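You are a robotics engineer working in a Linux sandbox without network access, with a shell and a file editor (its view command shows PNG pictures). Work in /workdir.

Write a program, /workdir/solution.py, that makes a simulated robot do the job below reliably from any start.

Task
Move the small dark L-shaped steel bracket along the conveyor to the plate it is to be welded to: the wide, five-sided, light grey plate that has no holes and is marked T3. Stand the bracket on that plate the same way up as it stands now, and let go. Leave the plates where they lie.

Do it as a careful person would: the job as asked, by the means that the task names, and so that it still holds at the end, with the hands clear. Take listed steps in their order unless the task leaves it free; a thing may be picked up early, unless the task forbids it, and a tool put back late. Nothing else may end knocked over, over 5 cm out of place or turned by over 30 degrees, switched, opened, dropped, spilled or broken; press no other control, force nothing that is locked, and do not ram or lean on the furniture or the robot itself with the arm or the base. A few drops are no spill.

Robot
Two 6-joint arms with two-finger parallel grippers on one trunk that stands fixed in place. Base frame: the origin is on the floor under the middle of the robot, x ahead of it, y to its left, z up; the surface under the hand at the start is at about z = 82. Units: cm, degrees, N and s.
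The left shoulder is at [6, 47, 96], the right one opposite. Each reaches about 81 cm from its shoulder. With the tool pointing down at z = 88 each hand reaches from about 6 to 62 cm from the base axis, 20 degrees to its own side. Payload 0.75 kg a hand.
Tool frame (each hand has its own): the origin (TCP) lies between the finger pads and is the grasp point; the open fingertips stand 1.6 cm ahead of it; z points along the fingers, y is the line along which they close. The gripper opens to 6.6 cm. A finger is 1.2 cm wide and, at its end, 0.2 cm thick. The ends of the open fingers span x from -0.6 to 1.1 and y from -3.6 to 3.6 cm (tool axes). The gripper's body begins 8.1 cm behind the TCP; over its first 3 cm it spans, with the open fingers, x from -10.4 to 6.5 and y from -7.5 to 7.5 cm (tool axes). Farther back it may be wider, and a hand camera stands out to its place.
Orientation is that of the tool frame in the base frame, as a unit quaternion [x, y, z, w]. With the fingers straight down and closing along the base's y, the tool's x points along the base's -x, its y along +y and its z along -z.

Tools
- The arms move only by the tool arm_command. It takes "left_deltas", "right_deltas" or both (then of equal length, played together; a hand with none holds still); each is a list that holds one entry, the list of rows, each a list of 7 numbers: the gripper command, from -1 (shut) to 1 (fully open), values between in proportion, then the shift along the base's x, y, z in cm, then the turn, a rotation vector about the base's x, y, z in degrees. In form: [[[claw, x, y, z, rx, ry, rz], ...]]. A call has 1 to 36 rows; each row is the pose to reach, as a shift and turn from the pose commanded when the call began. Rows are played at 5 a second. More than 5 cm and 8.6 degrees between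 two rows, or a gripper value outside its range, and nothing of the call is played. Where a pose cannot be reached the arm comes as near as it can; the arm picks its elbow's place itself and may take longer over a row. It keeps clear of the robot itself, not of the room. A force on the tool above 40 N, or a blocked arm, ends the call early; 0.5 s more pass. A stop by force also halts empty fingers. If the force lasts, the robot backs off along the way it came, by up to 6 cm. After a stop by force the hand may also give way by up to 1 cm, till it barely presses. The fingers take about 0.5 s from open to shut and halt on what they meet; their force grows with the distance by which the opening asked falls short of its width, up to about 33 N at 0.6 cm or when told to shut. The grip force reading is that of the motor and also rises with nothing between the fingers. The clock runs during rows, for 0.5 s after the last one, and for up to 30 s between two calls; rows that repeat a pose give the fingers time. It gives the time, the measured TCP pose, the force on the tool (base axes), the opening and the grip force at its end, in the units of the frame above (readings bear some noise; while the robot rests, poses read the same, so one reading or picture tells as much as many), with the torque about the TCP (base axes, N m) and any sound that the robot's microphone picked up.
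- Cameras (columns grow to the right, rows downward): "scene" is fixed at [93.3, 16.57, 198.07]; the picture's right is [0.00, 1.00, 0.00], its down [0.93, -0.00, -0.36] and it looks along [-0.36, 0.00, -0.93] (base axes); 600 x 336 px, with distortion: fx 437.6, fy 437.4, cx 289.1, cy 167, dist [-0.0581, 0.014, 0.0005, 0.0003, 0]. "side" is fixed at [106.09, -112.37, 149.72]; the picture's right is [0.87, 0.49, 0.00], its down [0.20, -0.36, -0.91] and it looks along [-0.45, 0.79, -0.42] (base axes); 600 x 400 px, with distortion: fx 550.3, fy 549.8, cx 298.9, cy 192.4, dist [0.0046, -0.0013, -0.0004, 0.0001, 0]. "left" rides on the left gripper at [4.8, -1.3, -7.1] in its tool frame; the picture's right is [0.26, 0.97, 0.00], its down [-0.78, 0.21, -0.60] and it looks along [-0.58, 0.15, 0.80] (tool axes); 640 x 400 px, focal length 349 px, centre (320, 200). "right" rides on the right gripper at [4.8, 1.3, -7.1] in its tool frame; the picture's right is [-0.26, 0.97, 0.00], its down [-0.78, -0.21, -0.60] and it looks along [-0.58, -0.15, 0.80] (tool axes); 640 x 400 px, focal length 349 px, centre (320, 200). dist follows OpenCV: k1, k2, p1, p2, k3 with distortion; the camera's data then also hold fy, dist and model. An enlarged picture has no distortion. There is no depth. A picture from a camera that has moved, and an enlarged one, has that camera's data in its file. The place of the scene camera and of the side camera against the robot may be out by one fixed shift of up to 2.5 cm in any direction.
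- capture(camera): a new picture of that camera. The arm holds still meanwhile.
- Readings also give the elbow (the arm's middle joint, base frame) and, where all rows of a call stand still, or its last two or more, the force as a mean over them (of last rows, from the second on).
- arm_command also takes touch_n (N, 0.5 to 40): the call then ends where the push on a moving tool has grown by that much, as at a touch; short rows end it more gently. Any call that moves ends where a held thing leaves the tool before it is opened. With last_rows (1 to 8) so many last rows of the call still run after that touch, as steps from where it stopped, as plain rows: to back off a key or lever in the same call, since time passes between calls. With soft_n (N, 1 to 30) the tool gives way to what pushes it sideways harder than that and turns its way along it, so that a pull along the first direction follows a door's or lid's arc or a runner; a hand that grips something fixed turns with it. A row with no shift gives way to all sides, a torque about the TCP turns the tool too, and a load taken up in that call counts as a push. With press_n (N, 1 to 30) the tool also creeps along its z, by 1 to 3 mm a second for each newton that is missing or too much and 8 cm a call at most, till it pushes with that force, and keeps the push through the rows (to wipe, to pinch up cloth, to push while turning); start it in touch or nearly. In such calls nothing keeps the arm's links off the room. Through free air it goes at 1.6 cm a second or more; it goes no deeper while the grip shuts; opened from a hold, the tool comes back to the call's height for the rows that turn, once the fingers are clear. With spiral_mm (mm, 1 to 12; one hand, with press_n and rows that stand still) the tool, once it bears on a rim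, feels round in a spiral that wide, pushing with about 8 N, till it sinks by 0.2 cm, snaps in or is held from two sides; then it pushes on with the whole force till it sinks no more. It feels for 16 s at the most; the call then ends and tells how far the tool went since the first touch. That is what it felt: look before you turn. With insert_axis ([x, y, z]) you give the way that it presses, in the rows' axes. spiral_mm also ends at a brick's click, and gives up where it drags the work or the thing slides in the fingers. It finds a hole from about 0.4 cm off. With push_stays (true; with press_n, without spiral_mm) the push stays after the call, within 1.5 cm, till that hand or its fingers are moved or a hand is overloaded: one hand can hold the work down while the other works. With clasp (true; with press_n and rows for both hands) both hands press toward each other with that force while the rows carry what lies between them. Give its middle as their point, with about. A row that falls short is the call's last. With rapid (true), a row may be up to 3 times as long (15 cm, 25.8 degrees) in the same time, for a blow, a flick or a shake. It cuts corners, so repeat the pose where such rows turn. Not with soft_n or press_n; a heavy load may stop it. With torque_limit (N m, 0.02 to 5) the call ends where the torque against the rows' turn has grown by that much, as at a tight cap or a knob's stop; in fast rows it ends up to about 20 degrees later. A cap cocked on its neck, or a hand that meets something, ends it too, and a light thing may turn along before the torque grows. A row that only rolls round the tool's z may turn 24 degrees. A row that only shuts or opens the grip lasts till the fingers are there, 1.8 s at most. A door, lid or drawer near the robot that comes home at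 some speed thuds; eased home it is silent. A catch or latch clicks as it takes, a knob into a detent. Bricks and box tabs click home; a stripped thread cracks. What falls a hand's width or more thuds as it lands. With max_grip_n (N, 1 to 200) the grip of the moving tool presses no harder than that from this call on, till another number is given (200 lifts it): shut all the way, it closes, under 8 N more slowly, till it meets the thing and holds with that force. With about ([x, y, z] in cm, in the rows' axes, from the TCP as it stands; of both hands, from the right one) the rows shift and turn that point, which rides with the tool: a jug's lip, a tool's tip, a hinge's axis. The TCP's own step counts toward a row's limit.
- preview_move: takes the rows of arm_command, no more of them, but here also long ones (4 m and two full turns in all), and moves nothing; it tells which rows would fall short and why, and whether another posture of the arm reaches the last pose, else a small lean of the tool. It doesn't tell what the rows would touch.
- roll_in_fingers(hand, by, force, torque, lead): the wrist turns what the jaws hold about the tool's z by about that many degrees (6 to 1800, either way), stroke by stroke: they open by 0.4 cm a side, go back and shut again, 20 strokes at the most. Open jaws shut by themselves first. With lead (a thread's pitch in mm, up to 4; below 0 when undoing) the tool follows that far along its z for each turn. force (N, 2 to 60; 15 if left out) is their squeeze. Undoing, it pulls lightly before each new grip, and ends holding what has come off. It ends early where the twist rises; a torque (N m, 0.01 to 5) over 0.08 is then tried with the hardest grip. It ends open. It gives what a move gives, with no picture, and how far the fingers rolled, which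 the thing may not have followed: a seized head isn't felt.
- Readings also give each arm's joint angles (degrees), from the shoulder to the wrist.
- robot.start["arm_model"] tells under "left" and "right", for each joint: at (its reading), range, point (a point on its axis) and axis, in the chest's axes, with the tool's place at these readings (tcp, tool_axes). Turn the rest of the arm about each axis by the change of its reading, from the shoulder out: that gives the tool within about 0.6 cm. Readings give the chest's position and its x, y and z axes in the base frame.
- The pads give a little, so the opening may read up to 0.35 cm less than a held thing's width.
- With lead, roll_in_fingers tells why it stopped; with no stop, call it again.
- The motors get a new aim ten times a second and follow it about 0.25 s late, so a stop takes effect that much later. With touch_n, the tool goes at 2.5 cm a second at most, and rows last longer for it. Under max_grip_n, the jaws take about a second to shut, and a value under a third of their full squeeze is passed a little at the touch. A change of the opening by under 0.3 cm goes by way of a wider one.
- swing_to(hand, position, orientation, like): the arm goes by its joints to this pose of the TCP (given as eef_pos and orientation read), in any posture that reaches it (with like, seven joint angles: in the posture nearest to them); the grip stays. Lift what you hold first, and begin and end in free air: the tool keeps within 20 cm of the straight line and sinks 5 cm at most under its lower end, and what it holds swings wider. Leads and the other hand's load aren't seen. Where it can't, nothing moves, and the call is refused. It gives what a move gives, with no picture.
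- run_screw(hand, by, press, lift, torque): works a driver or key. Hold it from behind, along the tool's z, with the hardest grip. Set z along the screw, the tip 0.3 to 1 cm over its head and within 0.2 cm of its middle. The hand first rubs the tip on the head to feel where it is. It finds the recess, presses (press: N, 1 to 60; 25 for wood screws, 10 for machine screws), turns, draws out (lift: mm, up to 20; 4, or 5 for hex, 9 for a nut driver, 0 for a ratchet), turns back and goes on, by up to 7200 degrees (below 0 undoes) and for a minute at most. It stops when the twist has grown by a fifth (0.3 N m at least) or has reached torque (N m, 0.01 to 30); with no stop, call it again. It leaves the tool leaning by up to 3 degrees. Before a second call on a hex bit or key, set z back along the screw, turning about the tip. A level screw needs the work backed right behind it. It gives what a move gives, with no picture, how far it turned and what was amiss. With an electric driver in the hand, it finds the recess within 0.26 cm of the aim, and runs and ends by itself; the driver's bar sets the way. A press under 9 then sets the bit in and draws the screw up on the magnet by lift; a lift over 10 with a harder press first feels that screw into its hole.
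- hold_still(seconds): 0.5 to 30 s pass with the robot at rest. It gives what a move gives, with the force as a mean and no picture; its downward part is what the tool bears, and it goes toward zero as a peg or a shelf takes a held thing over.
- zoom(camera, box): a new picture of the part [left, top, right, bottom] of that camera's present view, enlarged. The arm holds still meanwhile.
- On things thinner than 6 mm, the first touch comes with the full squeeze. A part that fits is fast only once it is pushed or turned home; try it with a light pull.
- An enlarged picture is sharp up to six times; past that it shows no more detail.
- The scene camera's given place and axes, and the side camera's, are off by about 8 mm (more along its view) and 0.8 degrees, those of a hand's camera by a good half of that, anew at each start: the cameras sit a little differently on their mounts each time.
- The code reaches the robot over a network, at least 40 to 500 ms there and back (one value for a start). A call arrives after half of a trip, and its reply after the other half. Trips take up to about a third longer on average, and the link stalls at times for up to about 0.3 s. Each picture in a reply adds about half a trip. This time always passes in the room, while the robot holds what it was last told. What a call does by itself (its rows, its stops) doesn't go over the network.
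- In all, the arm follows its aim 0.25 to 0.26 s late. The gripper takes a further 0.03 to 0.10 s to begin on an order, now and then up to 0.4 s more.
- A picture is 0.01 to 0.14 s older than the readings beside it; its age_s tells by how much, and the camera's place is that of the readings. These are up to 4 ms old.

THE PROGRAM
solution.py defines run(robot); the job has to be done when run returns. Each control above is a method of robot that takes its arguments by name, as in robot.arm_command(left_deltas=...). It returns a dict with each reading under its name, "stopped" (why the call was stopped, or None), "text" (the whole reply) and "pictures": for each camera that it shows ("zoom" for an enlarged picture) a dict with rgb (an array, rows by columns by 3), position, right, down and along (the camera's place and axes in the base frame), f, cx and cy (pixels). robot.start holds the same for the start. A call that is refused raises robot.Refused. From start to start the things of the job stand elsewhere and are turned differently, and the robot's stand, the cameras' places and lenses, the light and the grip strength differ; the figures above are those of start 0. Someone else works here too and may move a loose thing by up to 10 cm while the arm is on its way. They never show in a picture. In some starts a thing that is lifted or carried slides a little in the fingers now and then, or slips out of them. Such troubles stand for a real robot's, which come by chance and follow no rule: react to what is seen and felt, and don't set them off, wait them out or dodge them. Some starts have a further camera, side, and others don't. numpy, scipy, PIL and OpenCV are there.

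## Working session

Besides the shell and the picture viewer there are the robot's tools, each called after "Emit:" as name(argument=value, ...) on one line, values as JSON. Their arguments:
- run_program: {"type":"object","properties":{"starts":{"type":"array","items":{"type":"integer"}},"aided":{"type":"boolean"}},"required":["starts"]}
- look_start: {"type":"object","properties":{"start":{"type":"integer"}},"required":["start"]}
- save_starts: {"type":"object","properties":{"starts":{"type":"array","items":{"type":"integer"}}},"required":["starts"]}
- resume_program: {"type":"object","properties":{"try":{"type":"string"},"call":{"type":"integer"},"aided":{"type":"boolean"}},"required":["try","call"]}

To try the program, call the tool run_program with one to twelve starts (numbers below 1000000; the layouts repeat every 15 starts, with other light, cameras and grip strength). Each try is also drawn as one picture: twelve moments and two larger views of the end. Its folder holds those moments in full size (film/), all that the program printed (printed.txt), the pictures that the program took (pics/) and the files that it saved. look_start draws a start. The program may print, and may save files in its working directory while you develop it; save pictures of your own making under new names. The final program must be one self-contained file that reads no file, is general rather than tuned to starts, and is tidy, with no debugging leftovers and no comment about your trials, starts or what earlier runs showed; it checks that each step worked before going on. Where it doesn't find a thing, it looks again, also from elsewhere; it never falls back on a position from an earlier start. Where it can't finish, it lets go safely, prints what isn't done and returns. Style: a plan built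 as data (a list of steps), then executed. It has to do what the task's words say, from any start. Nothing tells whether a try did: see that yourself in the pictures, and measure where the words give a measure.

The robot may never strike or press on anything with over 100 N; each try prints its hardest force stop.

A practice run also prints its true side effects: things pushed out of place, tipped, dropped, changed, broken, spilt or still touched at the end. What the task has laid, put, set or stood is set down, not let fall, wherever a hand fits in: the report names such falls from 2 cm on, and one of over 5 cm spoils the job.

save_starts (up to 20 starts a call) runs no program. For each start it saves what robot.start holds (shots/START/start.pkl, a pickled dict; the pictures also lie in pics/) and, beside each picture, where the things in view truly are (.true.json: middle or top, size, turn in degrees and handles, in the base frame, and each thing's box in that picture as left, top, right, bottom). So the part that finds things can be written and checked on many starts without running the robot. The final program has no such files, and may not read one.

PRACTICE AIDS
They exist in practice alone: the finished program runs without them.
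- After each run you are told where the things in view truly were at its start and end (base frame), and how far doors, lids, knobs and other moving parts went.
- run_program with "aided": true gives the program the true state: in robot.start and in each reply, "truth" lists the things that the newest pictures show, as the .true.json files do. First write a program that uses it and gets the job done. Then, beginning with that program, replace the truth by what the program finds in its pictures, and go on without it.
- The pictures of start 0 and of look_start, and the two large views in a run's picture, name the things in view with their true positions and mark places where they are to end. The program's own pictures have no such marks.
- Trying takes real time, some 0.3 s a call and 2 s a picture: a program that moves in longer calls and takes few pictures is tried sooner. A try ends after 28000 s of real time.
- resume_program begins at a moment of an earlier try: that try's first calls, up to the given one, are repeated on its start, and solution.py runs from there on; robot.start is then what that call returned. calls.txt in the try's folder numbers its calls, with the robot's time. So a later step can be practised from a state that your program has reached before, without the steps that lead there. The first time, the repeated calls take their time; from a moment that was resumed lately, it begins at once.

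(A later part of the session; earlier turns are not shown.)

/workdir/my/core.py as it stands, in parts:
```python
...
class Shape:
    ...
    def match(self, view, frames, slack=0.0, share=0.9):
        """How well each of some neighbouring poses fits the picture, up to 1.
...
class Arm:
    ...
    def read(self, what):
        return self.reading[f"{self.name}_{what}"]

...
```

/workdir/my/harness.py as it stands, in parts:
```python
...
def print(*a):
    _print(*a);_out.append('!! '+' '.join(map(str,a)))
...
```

```bash
cd /workdir && cat > my/lifts.py <<'E'
import sys,re,glob,numpy as np
rows=[]
for d in sorted(sum([glob.glob('runs/%s_start*'%a) for a in sys.argv[1:]],[])):
    L=open(d+'/out.txt').read().split('\n');sty=''
    for i,l in enumerate(L):
        if l.startswith('STYLE'):sty=l[6:]
        if l=='lift it':
            seq=[]
            for m in L[i-2:]:
                if m.startswith(('carry','!!')):break
                g=re.match(r'([lr]) t=\d+ n=\d+ \[(.*?)\] lag=\[(.*?)\] Fz=(\S+) w=\S+ r=(\S+)',m)
                if g:seq.append((g.group(1),np.array(g.group(2).split(),float),np.array(g.group(3).split(),float),g.group(4),g.group(5)))
            p=seq[0][1];D=np.hypot(p[0]-6,p[1]-(47 if seq[0][0]=='l' else -47))
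            rows.append((D,'%s %s D=%.1f r=%s %s '%(d[5:],seq[0][0],D,seq[0][4],sty)+' '.join('(%.1f lag %.1f F%s)'%(s[1][2]-p[2],s[2][2],s[3]) for s in seq[1:])))
rows.sort()
for D,l in rows[::12][:8]+rows[-45:]:print(l)
E
python3 my/lifts.py 007 008 009 010 011 012
```

```text
010_start43 l D=34.8 r=45.0 [90 -30 0] (1.5 lag -1.3 F-14.2) (2.8 lag -1.3 F-13.8)
007_start14 l D=41.5 r=43.9 [-90 -20 0] (2.0 lag -1.7 F-14.0) (3.7 lag -1.6 F-11.7)
010_start35 l D=42.9 r=49.3 [90 -30 0] (0.9 lag -1.9 F-13.7) (2.7 lag -1.9 F-13.5)
010_start42 l D=47.1 r=47.1 [-90 -20 0] (1.0 lag -1.8 F-11.2) (2.2 lag -2.3 F-11.5)
009_start33 l D=50.1 r=41.1 [-90 -30 0] (0.5 lag -2.3 F-14.7) (2.4 lag -2.7 F-13.0)
007_start0 r D=55.3 r=50.6 [90 20 0] (0.9 lag -2.7 F-12.0) (3.0 lag -3.4 F-13.0)
012_start26 r D=57.0 r=49.5 [90 30 0] (0.4 lag -2.5 F-10.8) (2.0 lag -3.3 F-12.0) (3.8 lag -2.9 F-7.5)
007_start5 r D=57.5 r=50.7 [90 20 0] (0.5 lag -3.2 F-13.6) (3.2 lag -3.5 F-12.7)
010_start41 r D=59.8 r=52.4 [90 30 0] (0.3 lag -2.5 F-9.1) (1.5 lag -3.8 F-11.6) (3.6 lag -3.2 F-8.5)
007_start2 r D=59.8 r=51.5 [90 40 0] (0.3 lag -3.3 F-11.5) (2.7 lag -4.1 F-14.3)
009_start21 r D=59.9 r=51.1 [90 30 0] (0.2 lag -2.6 F-9.8) (1.7 lag -3.7 F-12.8) (3.3 lag -3.7 F-13.4)
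010_start44 r D=60.0 r=51.8 [90 30 0] (0.3 lag -2.6 F-9.1) (1.5 lag -3.9 F-12.8) (4.0 lag -3.3 F-7.3)
009_start31 r D=60.2 r=51.6 [90 30 0] (0.1 lag -2.7 F-9.4) (1.3 lag -4.1 F-13.6) (2.6 lag -4.0 F-13.3)
010_start34 r D=60.3 r=53.0 [90 30 0] (0.2 lag -2.6 F-9.1) (1.5 lag -3.9 F-12.7) (4.1 lag -3.4 F-8.1)
010_start35 r D=60.3 r=50.8 [90 30 0] (0.0 lag -2.8 F-9.4) (1.6 lag -4.0 F-12.1) (4.2 lag -3.6 F-7.6)
007_start14 r D=60.3 r=51.5 [90 30 0] (0.2 lag -3.4 F-11.7) (3.0 lag -4.0 F-13.2)
012_start6 r D=61.0 r=52.2 [90 30 0] (0.4 lag -2.5 F-8.7) (1.3 lag -4.0 F-12.6) (3.2 lag -3.5 F-6.8)
008_start17 r D=61.0 r=54.0 [90 40 -5] (0.5 lag -3.2 F-10.2) (2.8 lag -4.0 F-12.5) (3.7 lag -3.7 F-11.8)
007_start11 r D=61.3 r=53.1 [-90 -40 0] (0.3 lag -3.3 F-10.9) (3.0 lag -3.9 F-12.1)
009_start29 r D=61.4 r=52.0 [90 30 0] (0.1 lag -2.6 F-9.5) (1.5 lag -3.9 F-13.0) (3.4 lag -3.7 F-9.1)
010_start39 r D=61.4 r=51.2 [90 40 0] (0.2 lag -2.7 F-8.7) (1.4 lag -4.2 F-13.7) (3.7 lag -3.8 F-9.2)
010_start28 r D=61.4 r=52.2 [90 30 0] (0.1 lag -2.7 F-9.7) (1.2 lag -4.4 F-13.1) (5.2 lag -2.8 F-9.3)
011_start51 r D=61.6 r=52.0 [90 30 0] (0.3 lag -2.5 F-9.1) (1.7 lag -3.6 F-11.8) (3.3 lag -3.6 F-11.9)
012_start0 l D=61.8 r=48.9 [-90 -50 40] (0.1 lag -2.7 F-9.9) (1.5 lag -4.0 F-13.5) (2.7 lag -4.1 F-14.1)
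012_start2 r D=61.9 r=51.1 [90 40 -30] (0.1 lag -2.8 F-8.3) (1.2 lag -4.4 F-13.4) (3.3 lag -4.5 F-14.5)
011_start52 r D=62.2 r=49.5 [90 40 0] (0.0 lag -2.8 F-9.3) (1.4 lag -4.2 F-14.5) (3.8 lag -3.8 F-9.7)
008_start18 r D=62.4 r=52.3 [90 40 -5] (0.4 lag -3.2 F-9.9) (2.6 lag -4.1 F-11.9) (4.1 lag -3.6 F-9.6)
012_start6 r D=62.5 r=48.9 [90 50 -20] (0.2 lag -2.6 F-9.2) (1.5 lag -3.9 F-12.2) (7.0 lag -1.7 F-5.0)
007_start13 r D=62.5 r=50.5 [90 40 0] (0.2 lag -3.4 F-11.5) (2.8 lag -4.2 F-14.8)
009_start31 r D=62.5 r=55.2 [90 30 0] (0.3 lag -2.6 F-8.0) (1.1 lag -4.3 F-12.6) (3.4 lag -4.4 F-14.0)
012_start17 r D=62.6 r=47.8 [90 50 -40] (-0.1 lag -2.9 F-12.1) (1.5 lag -4.2 F-13.3) (3.3 lag -4.3 F-14.0)
009_start28 r D=62.6 r=53.5 [90 30 0] (0.2 lag -2.7 F-8.6) (1.2 lag -4.3 F-13.2) (3.0 lag -4.5 F-14.2)
009_start30 l D=62.6 r=49.9 [-90 -40 0] (0.1 lag -2.7 F-10.2) (1.6 lag -4.0 F-13.0) (3.3 lag -3.6 F-9.7)
007_start0 l D=63.0 r=50.1 [-90 -40 0] (0.2 lag -3.4 F-12.0) (2.8 lag -4.3 F-12.8)
011_start50 r D=63.0 r=50.2 [90 40 0] (0.0 lag -2.8 F-8.9) (1.1 lag -4.5 F-15.0) (3.4 lag -4.5 F-14.7)
010_start36 r D=63.0 r=50.2 [90 40 0] (0.1 lag -2.7 F-9.4) (1.5 lag -4.0 F-12.2) (3.3 lag -4.0 F-13.6)
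012_start15 l D=63.1 r=49.9 [-90 -50 40] (0.1 lag -2.7 F-8.6) (1.3 lag -4.3 F-13.7) (3.3 lag -4.0 F-11.9)
012_start11 r D=63.1 r=48.2 [90 50 -40] (0.2 lag -2.6 F-9.5) (1.4 lag -4.1 F-13.1) (4.0 lag -3.6 F-12.2)
011_start45 l D=63.3 r=50.4 [-90 -40 0] (0.1 lag -2.8 F-8.8) (1.1 lag -4.5 F-14.4) (2.7 lag -4.4 F-14.3)
009_start32 l D=63.4 r=52.4 [-90 -50 0] (0.2 lag -2.7 F-9.2) (1.3 lag -4.2 F-13.8) (3.2 lag -3.8 F-10.8)
012_start2 l D=63.4 r=51.1 [-90 -40 30] (0.1 lag -2.7 F-8.7) (1.1 lag -4.5 F-14.2) (3.2 lag -4.0 F-8.8)
008_start2 l D=63.7 r=52.5 [-90 -50 0] (0.2 lag -3.4 F-11.2) (2.5 lag -4.4 F-13.4)
011_start50 r D=64.0 r=51.5 [90 40 0] (0.1 lag -2.8 F-8.7) (1.0 lag -4.6 F-14.0) (3.5 lag -4.6 F-14.7)
012_start32 r D=64.0 r=48.6 [90 50 -40] (-0.1 lag -2.9 F-10.5) (1.1 lag -4.6 F-13.6) (3.8 lag -4.4 F-12.8)
012_start15 l D=64.0 r=51.8 [-90 -40 0] (0.0 lag -2.8 F-9.6) (1.8 lag -3.8 F-13.2) (2.9 lag -3.8 F-11.0)
009_start23 r D=64.4 r=52.7 [90 40 0] (0.2 lag -2.7 F-9.3) (1.4 lag -4.1 F-13.2) (4.0 lag -3.5 F-7.7)
008_start15 l D=64.6 r=51.5 [-90 -40 0] (0.0 lag -3.6 F-11.3) (2.6 lag -4.5 F-14.4)
012_start47 l D=64.7 r=53.9 [-90 -50 20] (0.1 lag -2.7 F-6.8) (1.8 lag -3.7 F-9.1) (3.4 lag -4.9 F-13.7) (4.9 lag -4.3 F-9.0)
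008_start22 r D=64.9 r=52.2 [90 40 0] (0.1 lag -3.5 F-11.3) (2.8 lag -4.3 F-12.0)
012_start47 l D=65.2 r=53.8 [-90 -50 0] (0.1 lag -2.8 F-7.2) (0.8 lag -4.8 F-13.2) (3.2 lag -4.5 F-11.6)
010_start37 r D=65.3 r=52.3 [90 40 0] (0.0 lag -2.8 F-8.5) (1.3 lag -4.4 F-13.2) (3.7 lag -4.4 F-14.0)
010_start37 r D=66.1 r=53.2 [90 40 0] (0.1 lag -2.8 F-7.6) (0.9 lag -4.6 F-14.0) (3.8 lag -4.6 F-12.7)
012_start47 r D=68.9 r=52.8 [90 60 -30] (0.0 lag -2.8 F-9.8) (0.1 lag -5.6 F-15.3) (0.2 lag -9.1 F-30.1) (0.3 lag -12.4 F-14.6)
```

```bash
cd /workdir && cat > my/wr.py <<'E'
import sys,glob,pickle,numpy as np
for d in sorted(sum([glob.glob('runs/%s_start*'%a) for a in sys.argv[1:]],[])):
    st,log=pickle.load(open(d+'/calls.pkl','rb'));J=[];short=[]
    for step,n,k,r in log:
        if n=='arm_command':
            a=[x for x in k if x.endswith('deltas')][0][:-7];J.append(r[a+'_joint angles'])
            if 'short' in r['text'] or 'reach' in r['text']:short.append((step[:8],round(r['clock'])))
    J=np.array(J);print(d[5:],'j6min %.0f j5max %.0f j7max %.0f j2max %.0f'%(J[:,5].min(),abs(J[:,4]).max(),abs(J[:,6]).max(),J[:,1].max()),short)
E
python3 my/wr.py 009 010 011 012; python3 - <<'E'
import pickle
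st,log=pickle.load(open('/workdir/runs/012_start6/calls.pkl','rb'))
for step,n,k,r in log:
    if 'short' in r['text']:
        print(r['text']);print({a:b for a,b in r.items() if a not in('text','pictures')});break
E
```

```text
009_start21 j6min 35 j5max 31 j7max 62 j2max 38 []
009_start23 j6min 20 j5max 49 j7max 83 j2max 44 []
009_start24 j6min 28 j5max 30 j7max 113 j2max 40 []
009_start26 j6min 37 j5max 40 j7max 115 j2max 42 []
009_start27 j6min 33 j5max 33 j7max 135 j2max 38 []
009_start28 j6min 38 j5max 24 j7max 116 j2max 44 []
009_start29 j6min 28 j5max 26 j7max 116 j2max 41 []
009_start30 j6min 20 j5max 38 j7max 72 j2max 40 []
009_start31 j6min 20 j5max 41 j7max 65 j2max 48 []
009_start32 j6min 35 j5max 64 j7max 100 j2max 47 []
009_start33 j6min 26 j5max 35 j7max 70 j2max 42 []
009_start4 j6min 31 j5max 34 j7max 133 j2max 36 []
010_start28 j6min 38 j5max 36 j7max 117 j2max 41 []
010_start34 j6min 35 j5max 35 j7max 135 j2max 44 []
010_start35 j6min 31 j5max 39 j7max 116 j2max 39 []
010_start36 j6min 23 j5max 58 j7max 81 j2max 41 []
010_start37 j6min 16 j5max 29 j7max 106 j2max 45 []
010_start38 j6min 25 j5max 50 j7max 84 j2max 40 []
010_start39 j6min 22 j5max 54 j7max 105 j2max 42 []
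010_start40 j6min 41 j5max 34 j7max 106 j2max 43 []
010_start41 j6min 35 j5max 38 j7max 116 j2max 41 []
010_start42 j6min 25 j5max 37 j7max 133 j2max 38 []
010_start43 j6min 29 j5max 35 j7max 116 j2max 39 []
010_start44 j6min 34 j5max 29 j7max 114 j2max 40 []
011_start35 j6min 30 j5max 35 j7max 114 j2max 38 []
011_start41 j6min 35 j5max 37 j7max 116 j2max 41 []
011_start45 j6min 19 j5max 44 j7max 75 j2max 40 []
011_start46 j6min 21 j5max 42 j7max 67 j2max 38 []
011_start47 j6min 45 j5max 2 j7max 49 j2max 26 []
011_start48 j6min 22 j5max 74 j7max 104 j2max 43 []
011_start49 j6min 16 j5max 58 j7max 135 j2max 42 []
011_start50 j6min 15 j5max 43 j7max 114 j2max 42 []
011_start51 j6min 34 j5max 30 j7max 68 j2max 41 []
011_start52 j6min 17 j5max 48 j7max 108 j2max 38 []
011_start53 j6min 26 j5max 48 j7max 82 j2max 40 []
011_start55 j6min 33 j5max 34 j7max 105 j2max 42 []
012_start0 j6min 10 j5max 111 j7max 128 j2max 40 []
012_start10 j6min 17 j5max 55 j7max 94 j2max 37 []
012_start11 j6min 18 j5max 100 j7max 128 j2max 38 []
012_start15 j6min 2 j5max 77 j7max 100 j2max 43 [('carry it', 61)]
012_start17 j6min 4 j5max 144 j7max 151 j2max 39 []
012_start2 j6min 21 j5max 47 j7max 74 j2max 41 []
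012_start25 j6min 26 j5max 124 j7max 144 j2max 49 []
012_start26 j6min 34 j5max 48 j7max 124 j2max 56 []
012_start32 j6min 9 j5max 87 j7max 99 j2max 40 []
012_start40 j6min 19 j5max 50 j7max 87 j2max 35 []
012_start47 j6min 5 j5max 97 j7max 114 j2max 50 [('straddle', 72), ('straddle', 73)]
012_start6 j6min 1 j5max 175 j7max 172 j2max 40 [('carry it', 38), ('carry it', 39), ('carry it', 44), ('carry it', 45), ('carry it', 46), ('carry it', 48), ('carry it', 49), ('carry it', 50), ('straddle', 74), ('straddle', 77)]
clock: 37.5
left_eef_pos: [53.03, 18.02, 88.26]
left_orientation: [0.25, 0.873, -0.104, 0.405]
left_contact_force: [2.3, -4.8, -7.0]
left_wrist_torque: [0.03, -0.21, 0.33]
left_gripper_width: 0.56
left_finger_force: 32.4
left_joint angles: [32.1, 23.8, 0.0, 107.5, -116.4, 1.3, 115.9]
left_elbow: [21.17, 37.4, 121.15]
left hand out of reach, approached as far as the arm can: row 2 (row 2: the arm can't take that pose from this posture; short by 0.5 cm and 1.0 degrees)
right_eef_pos: [30.02, -55.03, 106.31]
right_orientation: [0.001, 1.0, 0.012, -0.004]
right_contact_force: [3.1, -0.6, 0.8]
right_wrist_torque: [-0.08, -0.04, -0.02]
right_gripper_width: 6.6
right_finger_force: 0.1
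right_joint angles: [-19.4, -19.4, 0.0, 109.4, 1.2, 91.0, -19.3]
right_elbow: [1.96, -45.87, 126.21]
left joints allow a turn about the tool's z of: [340.0, -80.0]
chest position: [0.0, 0.01, 95.99]
chest axes: [[1.0, 0.0, -0.0001], [0.0, 1.0, 0.0], [0.0001, 0.0, 1.0]]
{'stopped': None, 'clock': 37.5, 'left_eef_pos': [53.03, 18.02, 88.26], 'left_orientation': [0.25, 0.873, -0.104, 0.405], 'left_contact_force': [2.3, -4.8, -7.0], 'left_wrist_torque': [0.03, -0.21, 0.33], 'left_gripper_width': 0.56, 'left_finger_force': 32.4, 'left_joint angles': [32.1, 23.8, 0.0, 107.5, -116.4, 1.3, 115.9], 'left_elbow': [21.17, 37.4, 121.15], 'left hand out of reach, approached as far as the arm can': "row 2 (row 2: the arm can't take that pose from this posture; short by 0.5 cm and 1.0 degrees)", 'right_eef_pos': [30.02, -55.03, 106.31], 'right_orientation': [0.001, 1.0, 0.012, -0.004], 'right_contact_force': [3.1, -0.6, 0.8], 'right_wrist_torque': [-0.08, -0.04, -0.02], 'right_gripper_width': 6.6, 'right_finger_force': 0.1, 'right_joint angles': [-19.4, -19.4, 0.0, 109.4, 1.2, 91.0, -19.3], 'right_elbow': [1.96, -45.87, 126.21], "left joints allow a turn about the tool's z of": [340.0, -80.0], 'chest position': [0.0, 0.01, 95.99], 'chest axes': [[1.0, 0.0, -0.0001], [0.0, 1.0, 0.0], [0.0001, 0.0, 1.0]], 'truth': [{'name': 'angle cleat', 'centre': [55.7, 20.9, 87.9], 'size': [6.0, 8.0, 6.0], 'yaw': 60.0, 'tilt': 1, 'foot_top_z': [84.8, 91.0]}, {'name': 'corner tab plate', 'centre': [59.7, -20.5, 82.3], 'size': [40.4, 25.6, 0.6], 'yaw': -49.0, 'tilt': 0, 'foot_top_z': [82.0, 82.6]}, {'name': 'narrow bright flat bar', 'centre': [57.4, -66.4, 82.3], 'size': [50.0, 9.0, 0.6], 'yaw': 126.0, 'tilt': 0, 'foot_top_z': [82.0, 82.6]}]}
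```

```bash
cd /workdir && sed -n 14,26p runs/012_start47/calls.txt; cat > solution.py <<'E'
import numpy as np
def run(robot):
    def mv(d,n=6,tag=''):
        rows=[[-1,*(np.array(d,float)*min(1,(k+1)/n)).tolist(),0,0,0] for k in range(n+3)]
        r=robot.arm_command(right_deltas=[rows]);p=np.array(r['right_eef_pos'])
        print(tag,p,'D %.1f'%np.hypot(p[0]-6,p[1]+47),r['right_joint angles'],r['right_contact_force'],r['stopped'] or '', 'short' in r['text'])
        return p
    p=np.array(robot.start['right_eef_pos']);u=np.array([p[0]-6,p[1]+47,0]);u/=np.linalg.norm(u)
    print(p,robot.start['right_gripper_width'])
    for i in range(5):
        mv((0,0,3),tag='up3');mv((0,0,2),tag='up5');mv((0,0,2),tag='up7');mv((0,0,-7),10,'down');mv(-2*u,tag='in')
E
```

```text
14 27.1 s capture
15 30.1 s arm_command
16 31.6 s arm_command
17 31.9 s capture
18 34.0 s arm_command
19 34.2 s capture
20 36.4 s arm_command
21 38.1 s arm_command
22 38.4 s capture
23 40.7 s arm_command
24 41.4 s capture
25 43.8 s arm_command
26 44.0 s capture
```

Emit:
resume_program(try="012_start47", call=18, aided=true)

```text
start 47: the program ran to its end; ended at 102 s after 25 calls; force stops 0; side effects: cleat is still touched; picture: runs/013_start47/film.png
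truly, at the start (base frame, cm): angle cleat middle [55.2, 4.4, 85.0], turned 8.0 degrees; corner tab plate middle [64.7, -25.5, 82.3], turned -49.0 degrees
truly, at the end (base frame, cm): angle cleat middle [48.4, -3.4, 85.0], turned -21.0 degrees; corner tab plate middle [64.7, -25.5, 82.3], turned -49.0 degrees
7.42] D 68.6 [38.4, 49.0, 0.0, 69.3, 82.0, 27.1, -94.1] [-0.3, 0.8, -8.9]  False
up5 [53.59  2.15 87.59] D 68.4 [38.4, 48.5, 0.0, 69.0, 77.1, 27.3, -88.5] [2.3, 2.0, -15.6]  False
up7 [53.59  2.19 87.86] D 68.4 [38.4, 48.4, 0.0, 67.8, 72.1, 28.1, -82.8] [9.6, 6.9, -22.2]  False
down [54.    2.64 87.57] D 69.1 [38.5, 49.6, 0.0, 69.3, 88.8, 26.9, -101.4] [1.1, 0.4, 3.8]  False
in [52.82  1.45 87.58] D 67.4 [38.3, 46.5, 0.0, 75.9, 96.4, 27.0, -109.5] [15.7, 14.8, 0.0]  False
up3 [52.29  1.09 87.57] D 66.7 [38.2, 45.5, 0.0, 76.2, 88.9, 27.2, -102.2] [13.6, 9.8, -12.2]  False
up5 [52.11  0.91 88.16] D 66.5 [38.2, 44.4, 0.0, 76.2, 83.9, 27.3, -96.3] [5.1, 4.4, -14.6]  False
up7 [52.25  0.88 89.95] D 66.6 [38.2, 42.6, 0.0, 75.5, 78.7, 27.4, -90.5] [0.4, 0.9, -15.0]  False
down [52.63  1.19 87.62] D 67.1 [38.2, 45.9, 0.0, 76.7, 95.6, 27.0, -109.1] [-3.1, -2.9, 5.0]  False
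in [5.143e+01 4.000e-02 8.766e+01] D 65.4 [37.9, 43.2, 0.0, 82.5, 102.4, 27.9, -116.6] [16.0, 14.8, -0.2]  False
up3 [50.9  -0.37 87.66] D 64.7 [37.9, 42.0, 0.0, 82.9, 95.0, 27.6, -109.2] [14.9, 10.4, -12.6]  False
up5 [50.71 -0.52 88.59] D 64.5 [37.9, 40.6, 0.0, 82.9, 89.7, 27.5, -103.1] [5.8, 5.3, -14.9]  False
up7 [50.78 -0.51 90.42] D 64.5 [37.9, 38.7, 0.0, 82.2, 84.3, 27.6, -96.9] [0.7, -0.8, -14.3]  False
down [51.29 -0.24 87.73] D 65.1 [37.9, 42.6, 0.0, 83.3, 101.8, 27.8, -116.5] [-0.4, 1.7, 5.1]  False
in [50.07 -1.37 87.71] D 63.4 [37.6, 40.1, 0.0, 88.5, 107.5, 29.1, -122.8] [14.7, 14.8, 0.1]  False
up3 [49.52 -1.81 87.76] D 62.7 [37.6, 38.8, 0.0, 89.0, 100.3, 28.2, -115.4] [13.0, 10.8, -13.1]  False
up5 [49.34 -1.96 88.75] D 62.5 [37.5, 37.2, 0.0, 89.0, 95.0, 27.9, -109.2] [2.9, 2.3, -13.5]  False
up7 [49.38 -1.94 90.65] D 62.5 [37.5, 35.3, 0.0, 88.4, 89.7, 27.8, -103.2] [2.1, 1.5, -13.8]  False
down [49.93 -1.71 87.77] D 63.1 [37.5, 39.5, 0.0, 89.3, 106.8, 28.7, -122.3] [0.4, 1.3, 4.2]  False
in [48.7  -2.83 87.79] D 61.4 [37.2, 37.2, 0.0, 94.4, 111.8, 30.3, -128.1] [15.0, 12.9, 0.1]  False
up3 [48.16 -3.24 87.85] D 60.8 [37.2, 35.8, 0.0, 94.8, 104.7, 29.1, -120.5] [11.9, 8.2, -13.6]  False
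up5 [48.01 -3.42 89.02] D 60.5 [37.1, 34.0, 0.0, 94.7, 99.5, 28.4, -114.5] [3.6, 1.3, -14.8]  False
up7 [48.01 -3.4  90.9 ] D 60.5 [37.1, 31.9, 0.0, 94.2, 94.3, 28.2, -108.5] [-0.2, 0.8, -14.3]  False
down [48.57 -3.11 87.82] D 61.1 [37.1, 36.6, 0.0, 95.1, 111.4, 29.9, -127.9] [3.1, 3.0, 4.6]  False
in [47.3  -4.26 87.83] D 59.4 [36.8, 34.4, 0.0, 99.8, 115.3, 31.6, -132.6] [14.7, 13.0, -0.2]  False
```

```bash
cd /workdir && awk '/^STYLE \[-90 -40 -40\]/{f=1} f{print; n++} n>62{exit}' runs/012_start26/out.txt | cut -c1-150 | sed -n '11,52p'; grep CHOICE runs/012_start26/out.txt
```

```text
bracket_from_near 0.81 [51.7 21.7 84.3] y-2 t3 true ([52.4, 21.9, 85.0], 4.0, 0)
grip it
l t=92 n=3 [49.1 24.5 84.5] lag=[-0.5 0.2 -1.5] Fz=-2.5 w=0.57 r=53.0 F=7
TAKEN 0.95
lift it
l t=95 n=6 [48.4 24.8 85.5] lag=[-0.7 0.4 -1.8] Fz=-8.9 w=0.57 r=53.4 F=15
l t=97 n=4 [49.1 24.6 86.5] lag=[-0.7 0.5 -2.6] Fz=-11.2 w=0.57 r=53.5 F=16
HOLD 0.95 tcp [-2.8 2.9 3.] [49.3 20.6 86.3] y-40 t3 gap 1.8 true ([50.1, 20.5, 87.0], -34.0, 1)
carry it
l t=100 n=9 [46. 15.9 87.4] lag=[-0.4 0.6 -2.4] Fz=-9.4 w=0.57 r=48.8 F=25
HOLD 0.85 tcp [-2.8 2.9 3.] [47.5 12.1 87.2] y-22 t4 gap 2.7 true ([48.4, 12.3, 87.9], -15.0, 5)
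l t=103 n=7 [42.6 10.5 87.9] lag=[-0.1 0.6 -1.5] Fz=-5.2 w=0.57 r=44.0 F=20
LOCAL 0.25
bracket_in_fingers 0.63 [45.3 8.5 89.3] y-5 t28 true ([46.3, 9.6, 85.1], 4.0, 2)
HOLD 0.63 tcp [-2.8 2.9 3.] [45.3 7.4 88.] y-3 t4 gap 3.5 true ([46.3, 9.6, 85.1], 4.0, 2)
!! Setback: could not carry it: the bracket has shifted in the fingers
l t=106 n=5 [42.3 10.7 88.] lag=[-0.4 0.3 -0.2] Fz=-0.7 w=0.57 r=44.0 F=9
l t=108 n=4 [42.3 10.7 88.] lag=[-0.4 0.3 0.3] Fz=4.4 w=0.57 r=44.0 F=8
l t=110 n=4 [42.4 10.6 87.9] lag=[-0.2 0.1 0.8] Fz=9.1 w=0.57 r=44.0 F=9
l t=111 n=4 [42.4 10.5 87.9] lag=[-0.2 0.1 0.4] Fz=3.5 w=0.57 r=44.0 F=4
l t=113 n=3 [42.5 10.6 87.9] lag=[-0.2 0.2 0.3] Fz=3.1 w=6.61 r=44.0 F=7
l t=116 n=9 [41.9 13.5 93.9] lag=[-0.4 0.2 -1.8] Fz=-9.7 w=6.61 r=44.2 F=10
move the hands clear
l t=118 n=7 [38.8 16.2 100.6] lag=[-0.1 -0.1 -1.4] Fz=-8.0 w=6.61 r=44.3 F=8
l t=124 n=24 [30.2 55.1 106.1] lag=[0.2 0.1 0.1] Fz=4.2 w=6.61 r=39.6 F=12
find the plate
find the bracket
bracket_from_afar 0.36 [51.5 20.6 85.3] y-92 t1 true ([46.1, 9.6, 85.0], 4.0, 0)
bracket_from_afar 0.96 [47.7 10.3 84.7] y4 t1 true ([46.1, 9.6, 85.0], 4.0, 0)
move the hands clear
look at the bracket from the left hand
CHOICE 39.0 [-90 -30 0] [42. 0. 85.] y0 t0
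l t=134 n=21 [45.7 18.8 96.6] lag=[-0.3 0.3 -0.1] Fz=-4.7 w=6.61 r=49.3 F=19
l t=136 n=6 [45.9 18.7 94.2] lag=[-0.1 0.3 0.5] Fz=6.5 w=6.61 r=48.3 F=8
bracket_from_hand 0.84 [45.6 10.5 83.7] y-1 t5 true ([46.1, 9.6, 85.0], 4.0, 0)
straddle its upright leg
STYLE [-90 -20 0]
l t=139 n=7 [42.6 17.7 90.3] lag=[-0.1 0.2 -0.8] Fz=-0.1 w=6.61 r=46.2 F=14
bracket_from_near 0.83 [45.6 9.8 83.8] y-1 t4 true ([46.1, 9.6, 85.0], 4.0, 0)
l t=142 n=7 [42.5 14.8 88.5] lag=[-0.4 0.6 0.] Fz=0.8 w=6.61 r=47.0 F=19
bracket_from_near 0.82 [45.8 9.8 84.2] y-1 t4 true ([46.1, 9.6, 85.0], 4.0, 0)
l t=145 n=7 [42.6 12.3 86.4] lag=[-0.5 0.6 -0.1] Fz=1.3 w=6.61 r=48.0 F=18
CHOICE 251.1 [-90 -40 40] [44. 6. 85.] y15 t0
CHOICE 266.6 [-90 -40 40] [44. 6. 85.] y15 t0
CHOICE 39.0 [-90 -30 0] [42. 0. 85.] y0 t0
CHOICE 17.0 [90 30 0] [58.9 -19.4 85.6] y-50 t0
CHOICE 16.0 [90 30 0] [58.9 -19.4 85.6] y-50 t0
```

```bash
cd /workdir && sed -n 100,125p runs/012_start6/out.txt | cut -c1-150; grep -B22 -A12 "slid to the fingertips" runs/012_start6/out.txt | cut -c1-150
```

```text
HOLD 0.88 tcp [-3.1 0.4 3.9] [48.5 8.7 87.7] y25 t3 gap 2.8 true ([48.6, 9.3, 88.1], 26.0, 3)
l t=106 n=7 [40.6 4.6 88.6] lag=[-3.4 1.8 0.3] Fz=-11.8 w=0.58 r=41.6 F=20
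HOLD 0.89 tcp [-3. 0.4 3.9] [43.6 5. 87.8] y15 t3 gap 2.8 true ([43.8, 5.7, 88.3], 16.0, 3)
see that the plate has not moved
set the bracket down
l t=108 n=7 [37.5 6.1 89.] lag=[-3.4 1.6 2.2] Fz=-2.3 w=0.58 r=39.2 F=8
l t=110 n=4 [37.6 6. 89.] lag=[-3.4 1.6 2.7] Fz=0.6 w=0.58 r=39.1 F=4
l t=111 n=4 [37.5 6.2 88.8] lag=[-3.5 1.7 2.1] Fz=-4.2 w=0.58 r=39.1 F=4
let go
RELEASE true ([40.6, 7.3, 88.3], 17.0, 4) goal [42. 6. 85.] y15 t0
l t=113 n=3 [37.4 6.1 88.8] lag=[-3.6 1.7 2.1] Fz=-3.3 w=3.26 r=39.1 F=3
l t=115 n=8 [36.5 8.5 95.8] lag=[-3.4 1.3 1.9] Fz=-5.2 w=6.58 r=38.7 F=13
move the hands clear
l t=117 n=8 [30.6 12.8 103.7] lag=[-3.4 1.2 1.7] Fz=-7.4 w=6.58 r=37.6 F=9
l t=122 n=22 [26.8 56.2 108.8] lag=[-3.2 1.2 2.8] Fz=-8.5 w=6.58 r=40.5 F=8
find the plate
find the bracket
bracket_from_afar 0.95 [39.8 8.8 84.9] y19 t2 true ([40.3, 7.7, 85.0], 19.0, 0)
move the hands clear
look at the bracket from the right hand
CHOICE 69.6 [90 50 -20] [57.4 -19.4 85.6] y-50 t0
r t=130 n=29 [38.5 -1.3 95.1] lag=[-0.2 -0.4 -0.2] Fz=-0.9 w=6.60 r=51.9 F=17
r t=132 n=6 [38.8 -1.1 92.7] lag=[0. -0.3 0.4] Fz=5.9 w=6.60 r=51.4 F=7
bracket_from_hand 0.91 [40.6 8.4 86.1] y14 t2 true ([40.3, 7.7, 85.0], 19.0, 0)
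straddle its upright leg
STYLE [90 50 -20]
r t=148 n=6 [38.2 5.7 86.9] lag=[-0.3 -0.5 -2.6] Fz=-9.2 w=0.60 r=49.1 F=9
r t=149 n=5 [38.6 6. 88.2] lag=[-0.4 -0.8 -3.9] Fz=-12.2 w=0.60 r=49.2 F=15
LOCAL 0.69
bracket_in_fingers 0.91 [41.7 7. 84.2] y-14 t38 true ([40.8, 6.7, 86.3], -3.0, 1)
HOLD 0.91 tcp [-2.9 -3.8 5.1] [41.7 7. 84.2] y-14 t38 gap -4.2 true ([40.8, 6.7, 86.3], -3.0, 1)
r t=153 n=12 [37.7 2.8 93.7] lag=[-0.2 0. -1.7] Fz=-5.0 w=0.60 r=42.0 F=11
LOCAL 0.83
bracket_in_fingers 0.90 [41.1 4.9 91.8] y-15 t4 true ([39.7, 4.3, 93.4], -4.0, 44)
HOLD 0.83 tcp [-2.8 -3.7 5.1] [41.3 5.9 91.9] y-13 t5 gap 5.0 true ([39.7, 4.3, 93.4], -4.0, 44)
carry it
r t=155 n=6 [42.1 -1. 92.5] lag=[-0.2 0.1 -0.5] Fz=1.3 w=0.60 r=41.3 F=2
LOCAL 0.80
bracket_in_fingers 0.81 [46.1 2. 90.] y-20 t5 true ([44.3, 0.3, 92.3], -11.0, 44)
HOLD 0.80 tcp [-2.8 -3.6 5.] [46. 1.6 90.7] y-20 t5 gap 3.7 true ([44.3, 0.3, 92.3], -11.0, 44)
r t=158 n=8 [46. -4.5 92.2] lag=[-0.3 0.1 -3.1] Fz=-17.2 w=0.60 r=40.8 F=22
LOCAL 0.79
bracket_in_fingers 0.79 [50.3 -1.7 89.4] y-27 t3 true ([48.2, -3.4, 92.0], -18.0, 43)
HOLD 0.79 tcp [-3. -3.6 5.2] [50. -2.4 89.9] y-26 t6 gap 2.9 true ([48.2, -3.4, 92.0], -18.0, 43)
r t=160 n=6 [49. -9.4 91.5] lag=[-0.2 0. -3.] Fz=-16.1 w=0.60 r=39.2 F=22
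LOCAL 0.78
bracket_in_fingers 0.70 [54.4 -6.5 88.3] y-34 t13 true ([51.4, -8.6, 91.5], -26.0, 43)
HOLD 0.78 tcp [-3. -3.3 5.2] [53.3 -8.3 89.3] y-34 t3 gap 2.5 true ([51.4, -8.6, 91.5], -26.0, 43)
!! Setback: could not carry it: the bracket has slid to the fingertips
r t=162 n=7 [48.6 -9.5 89.6] lag=[-0.4 -0.2 -0.8] Fz=4.4 w=0.60 r=39.3 F=12
r t=164 n=4 [48.6 -9.6 89.] lag=[-0.5 -0.2 -0.8] Fz=4.9 w=0.60 r=39.3 F=12
r t=165 n=4 [48.6 -9.6 89.1] lag=[-0.4 -0.2 -0.3] Fz=8.8 w=0.60 r=39.4 F=16
r t=166 n=4 [48.7 -9.5 89.1] lag=[-0.4 -0.2 -0.7] Fz=1.7 w=0.60 r=39.4 F=7
r t=168 n=3 [48.6 -9.5 89.2] lag=[-0.4 -0.2 -0.6] Fz=2.9 w=6.58 r=39.4 F=9
r t=170 n=9 [45.6 -15.2 95.4] lag=[-0. 0. -1.2] Fz=-10.0 w=6.58 r=33.5 F=16
move the hands clear
r t=172 n=7 [42.6 -17.6 101.2] lag=[0.1 0.1 -0.8] Fz=-7.5 w=6.58 r=30.6 F=16
r t=178 n=25 [30.1 -55. 105.8] lag=[0.1 -0. -0.2] Fz=-8.1 w=6.58 r=39.6 F=8
find the plate
find the bracket
bracket_from_afar 0.38 [34.8 8.7 85.] y-180 t1 true ([52.7, -6.4, 85.6], -21.0, 0)
```

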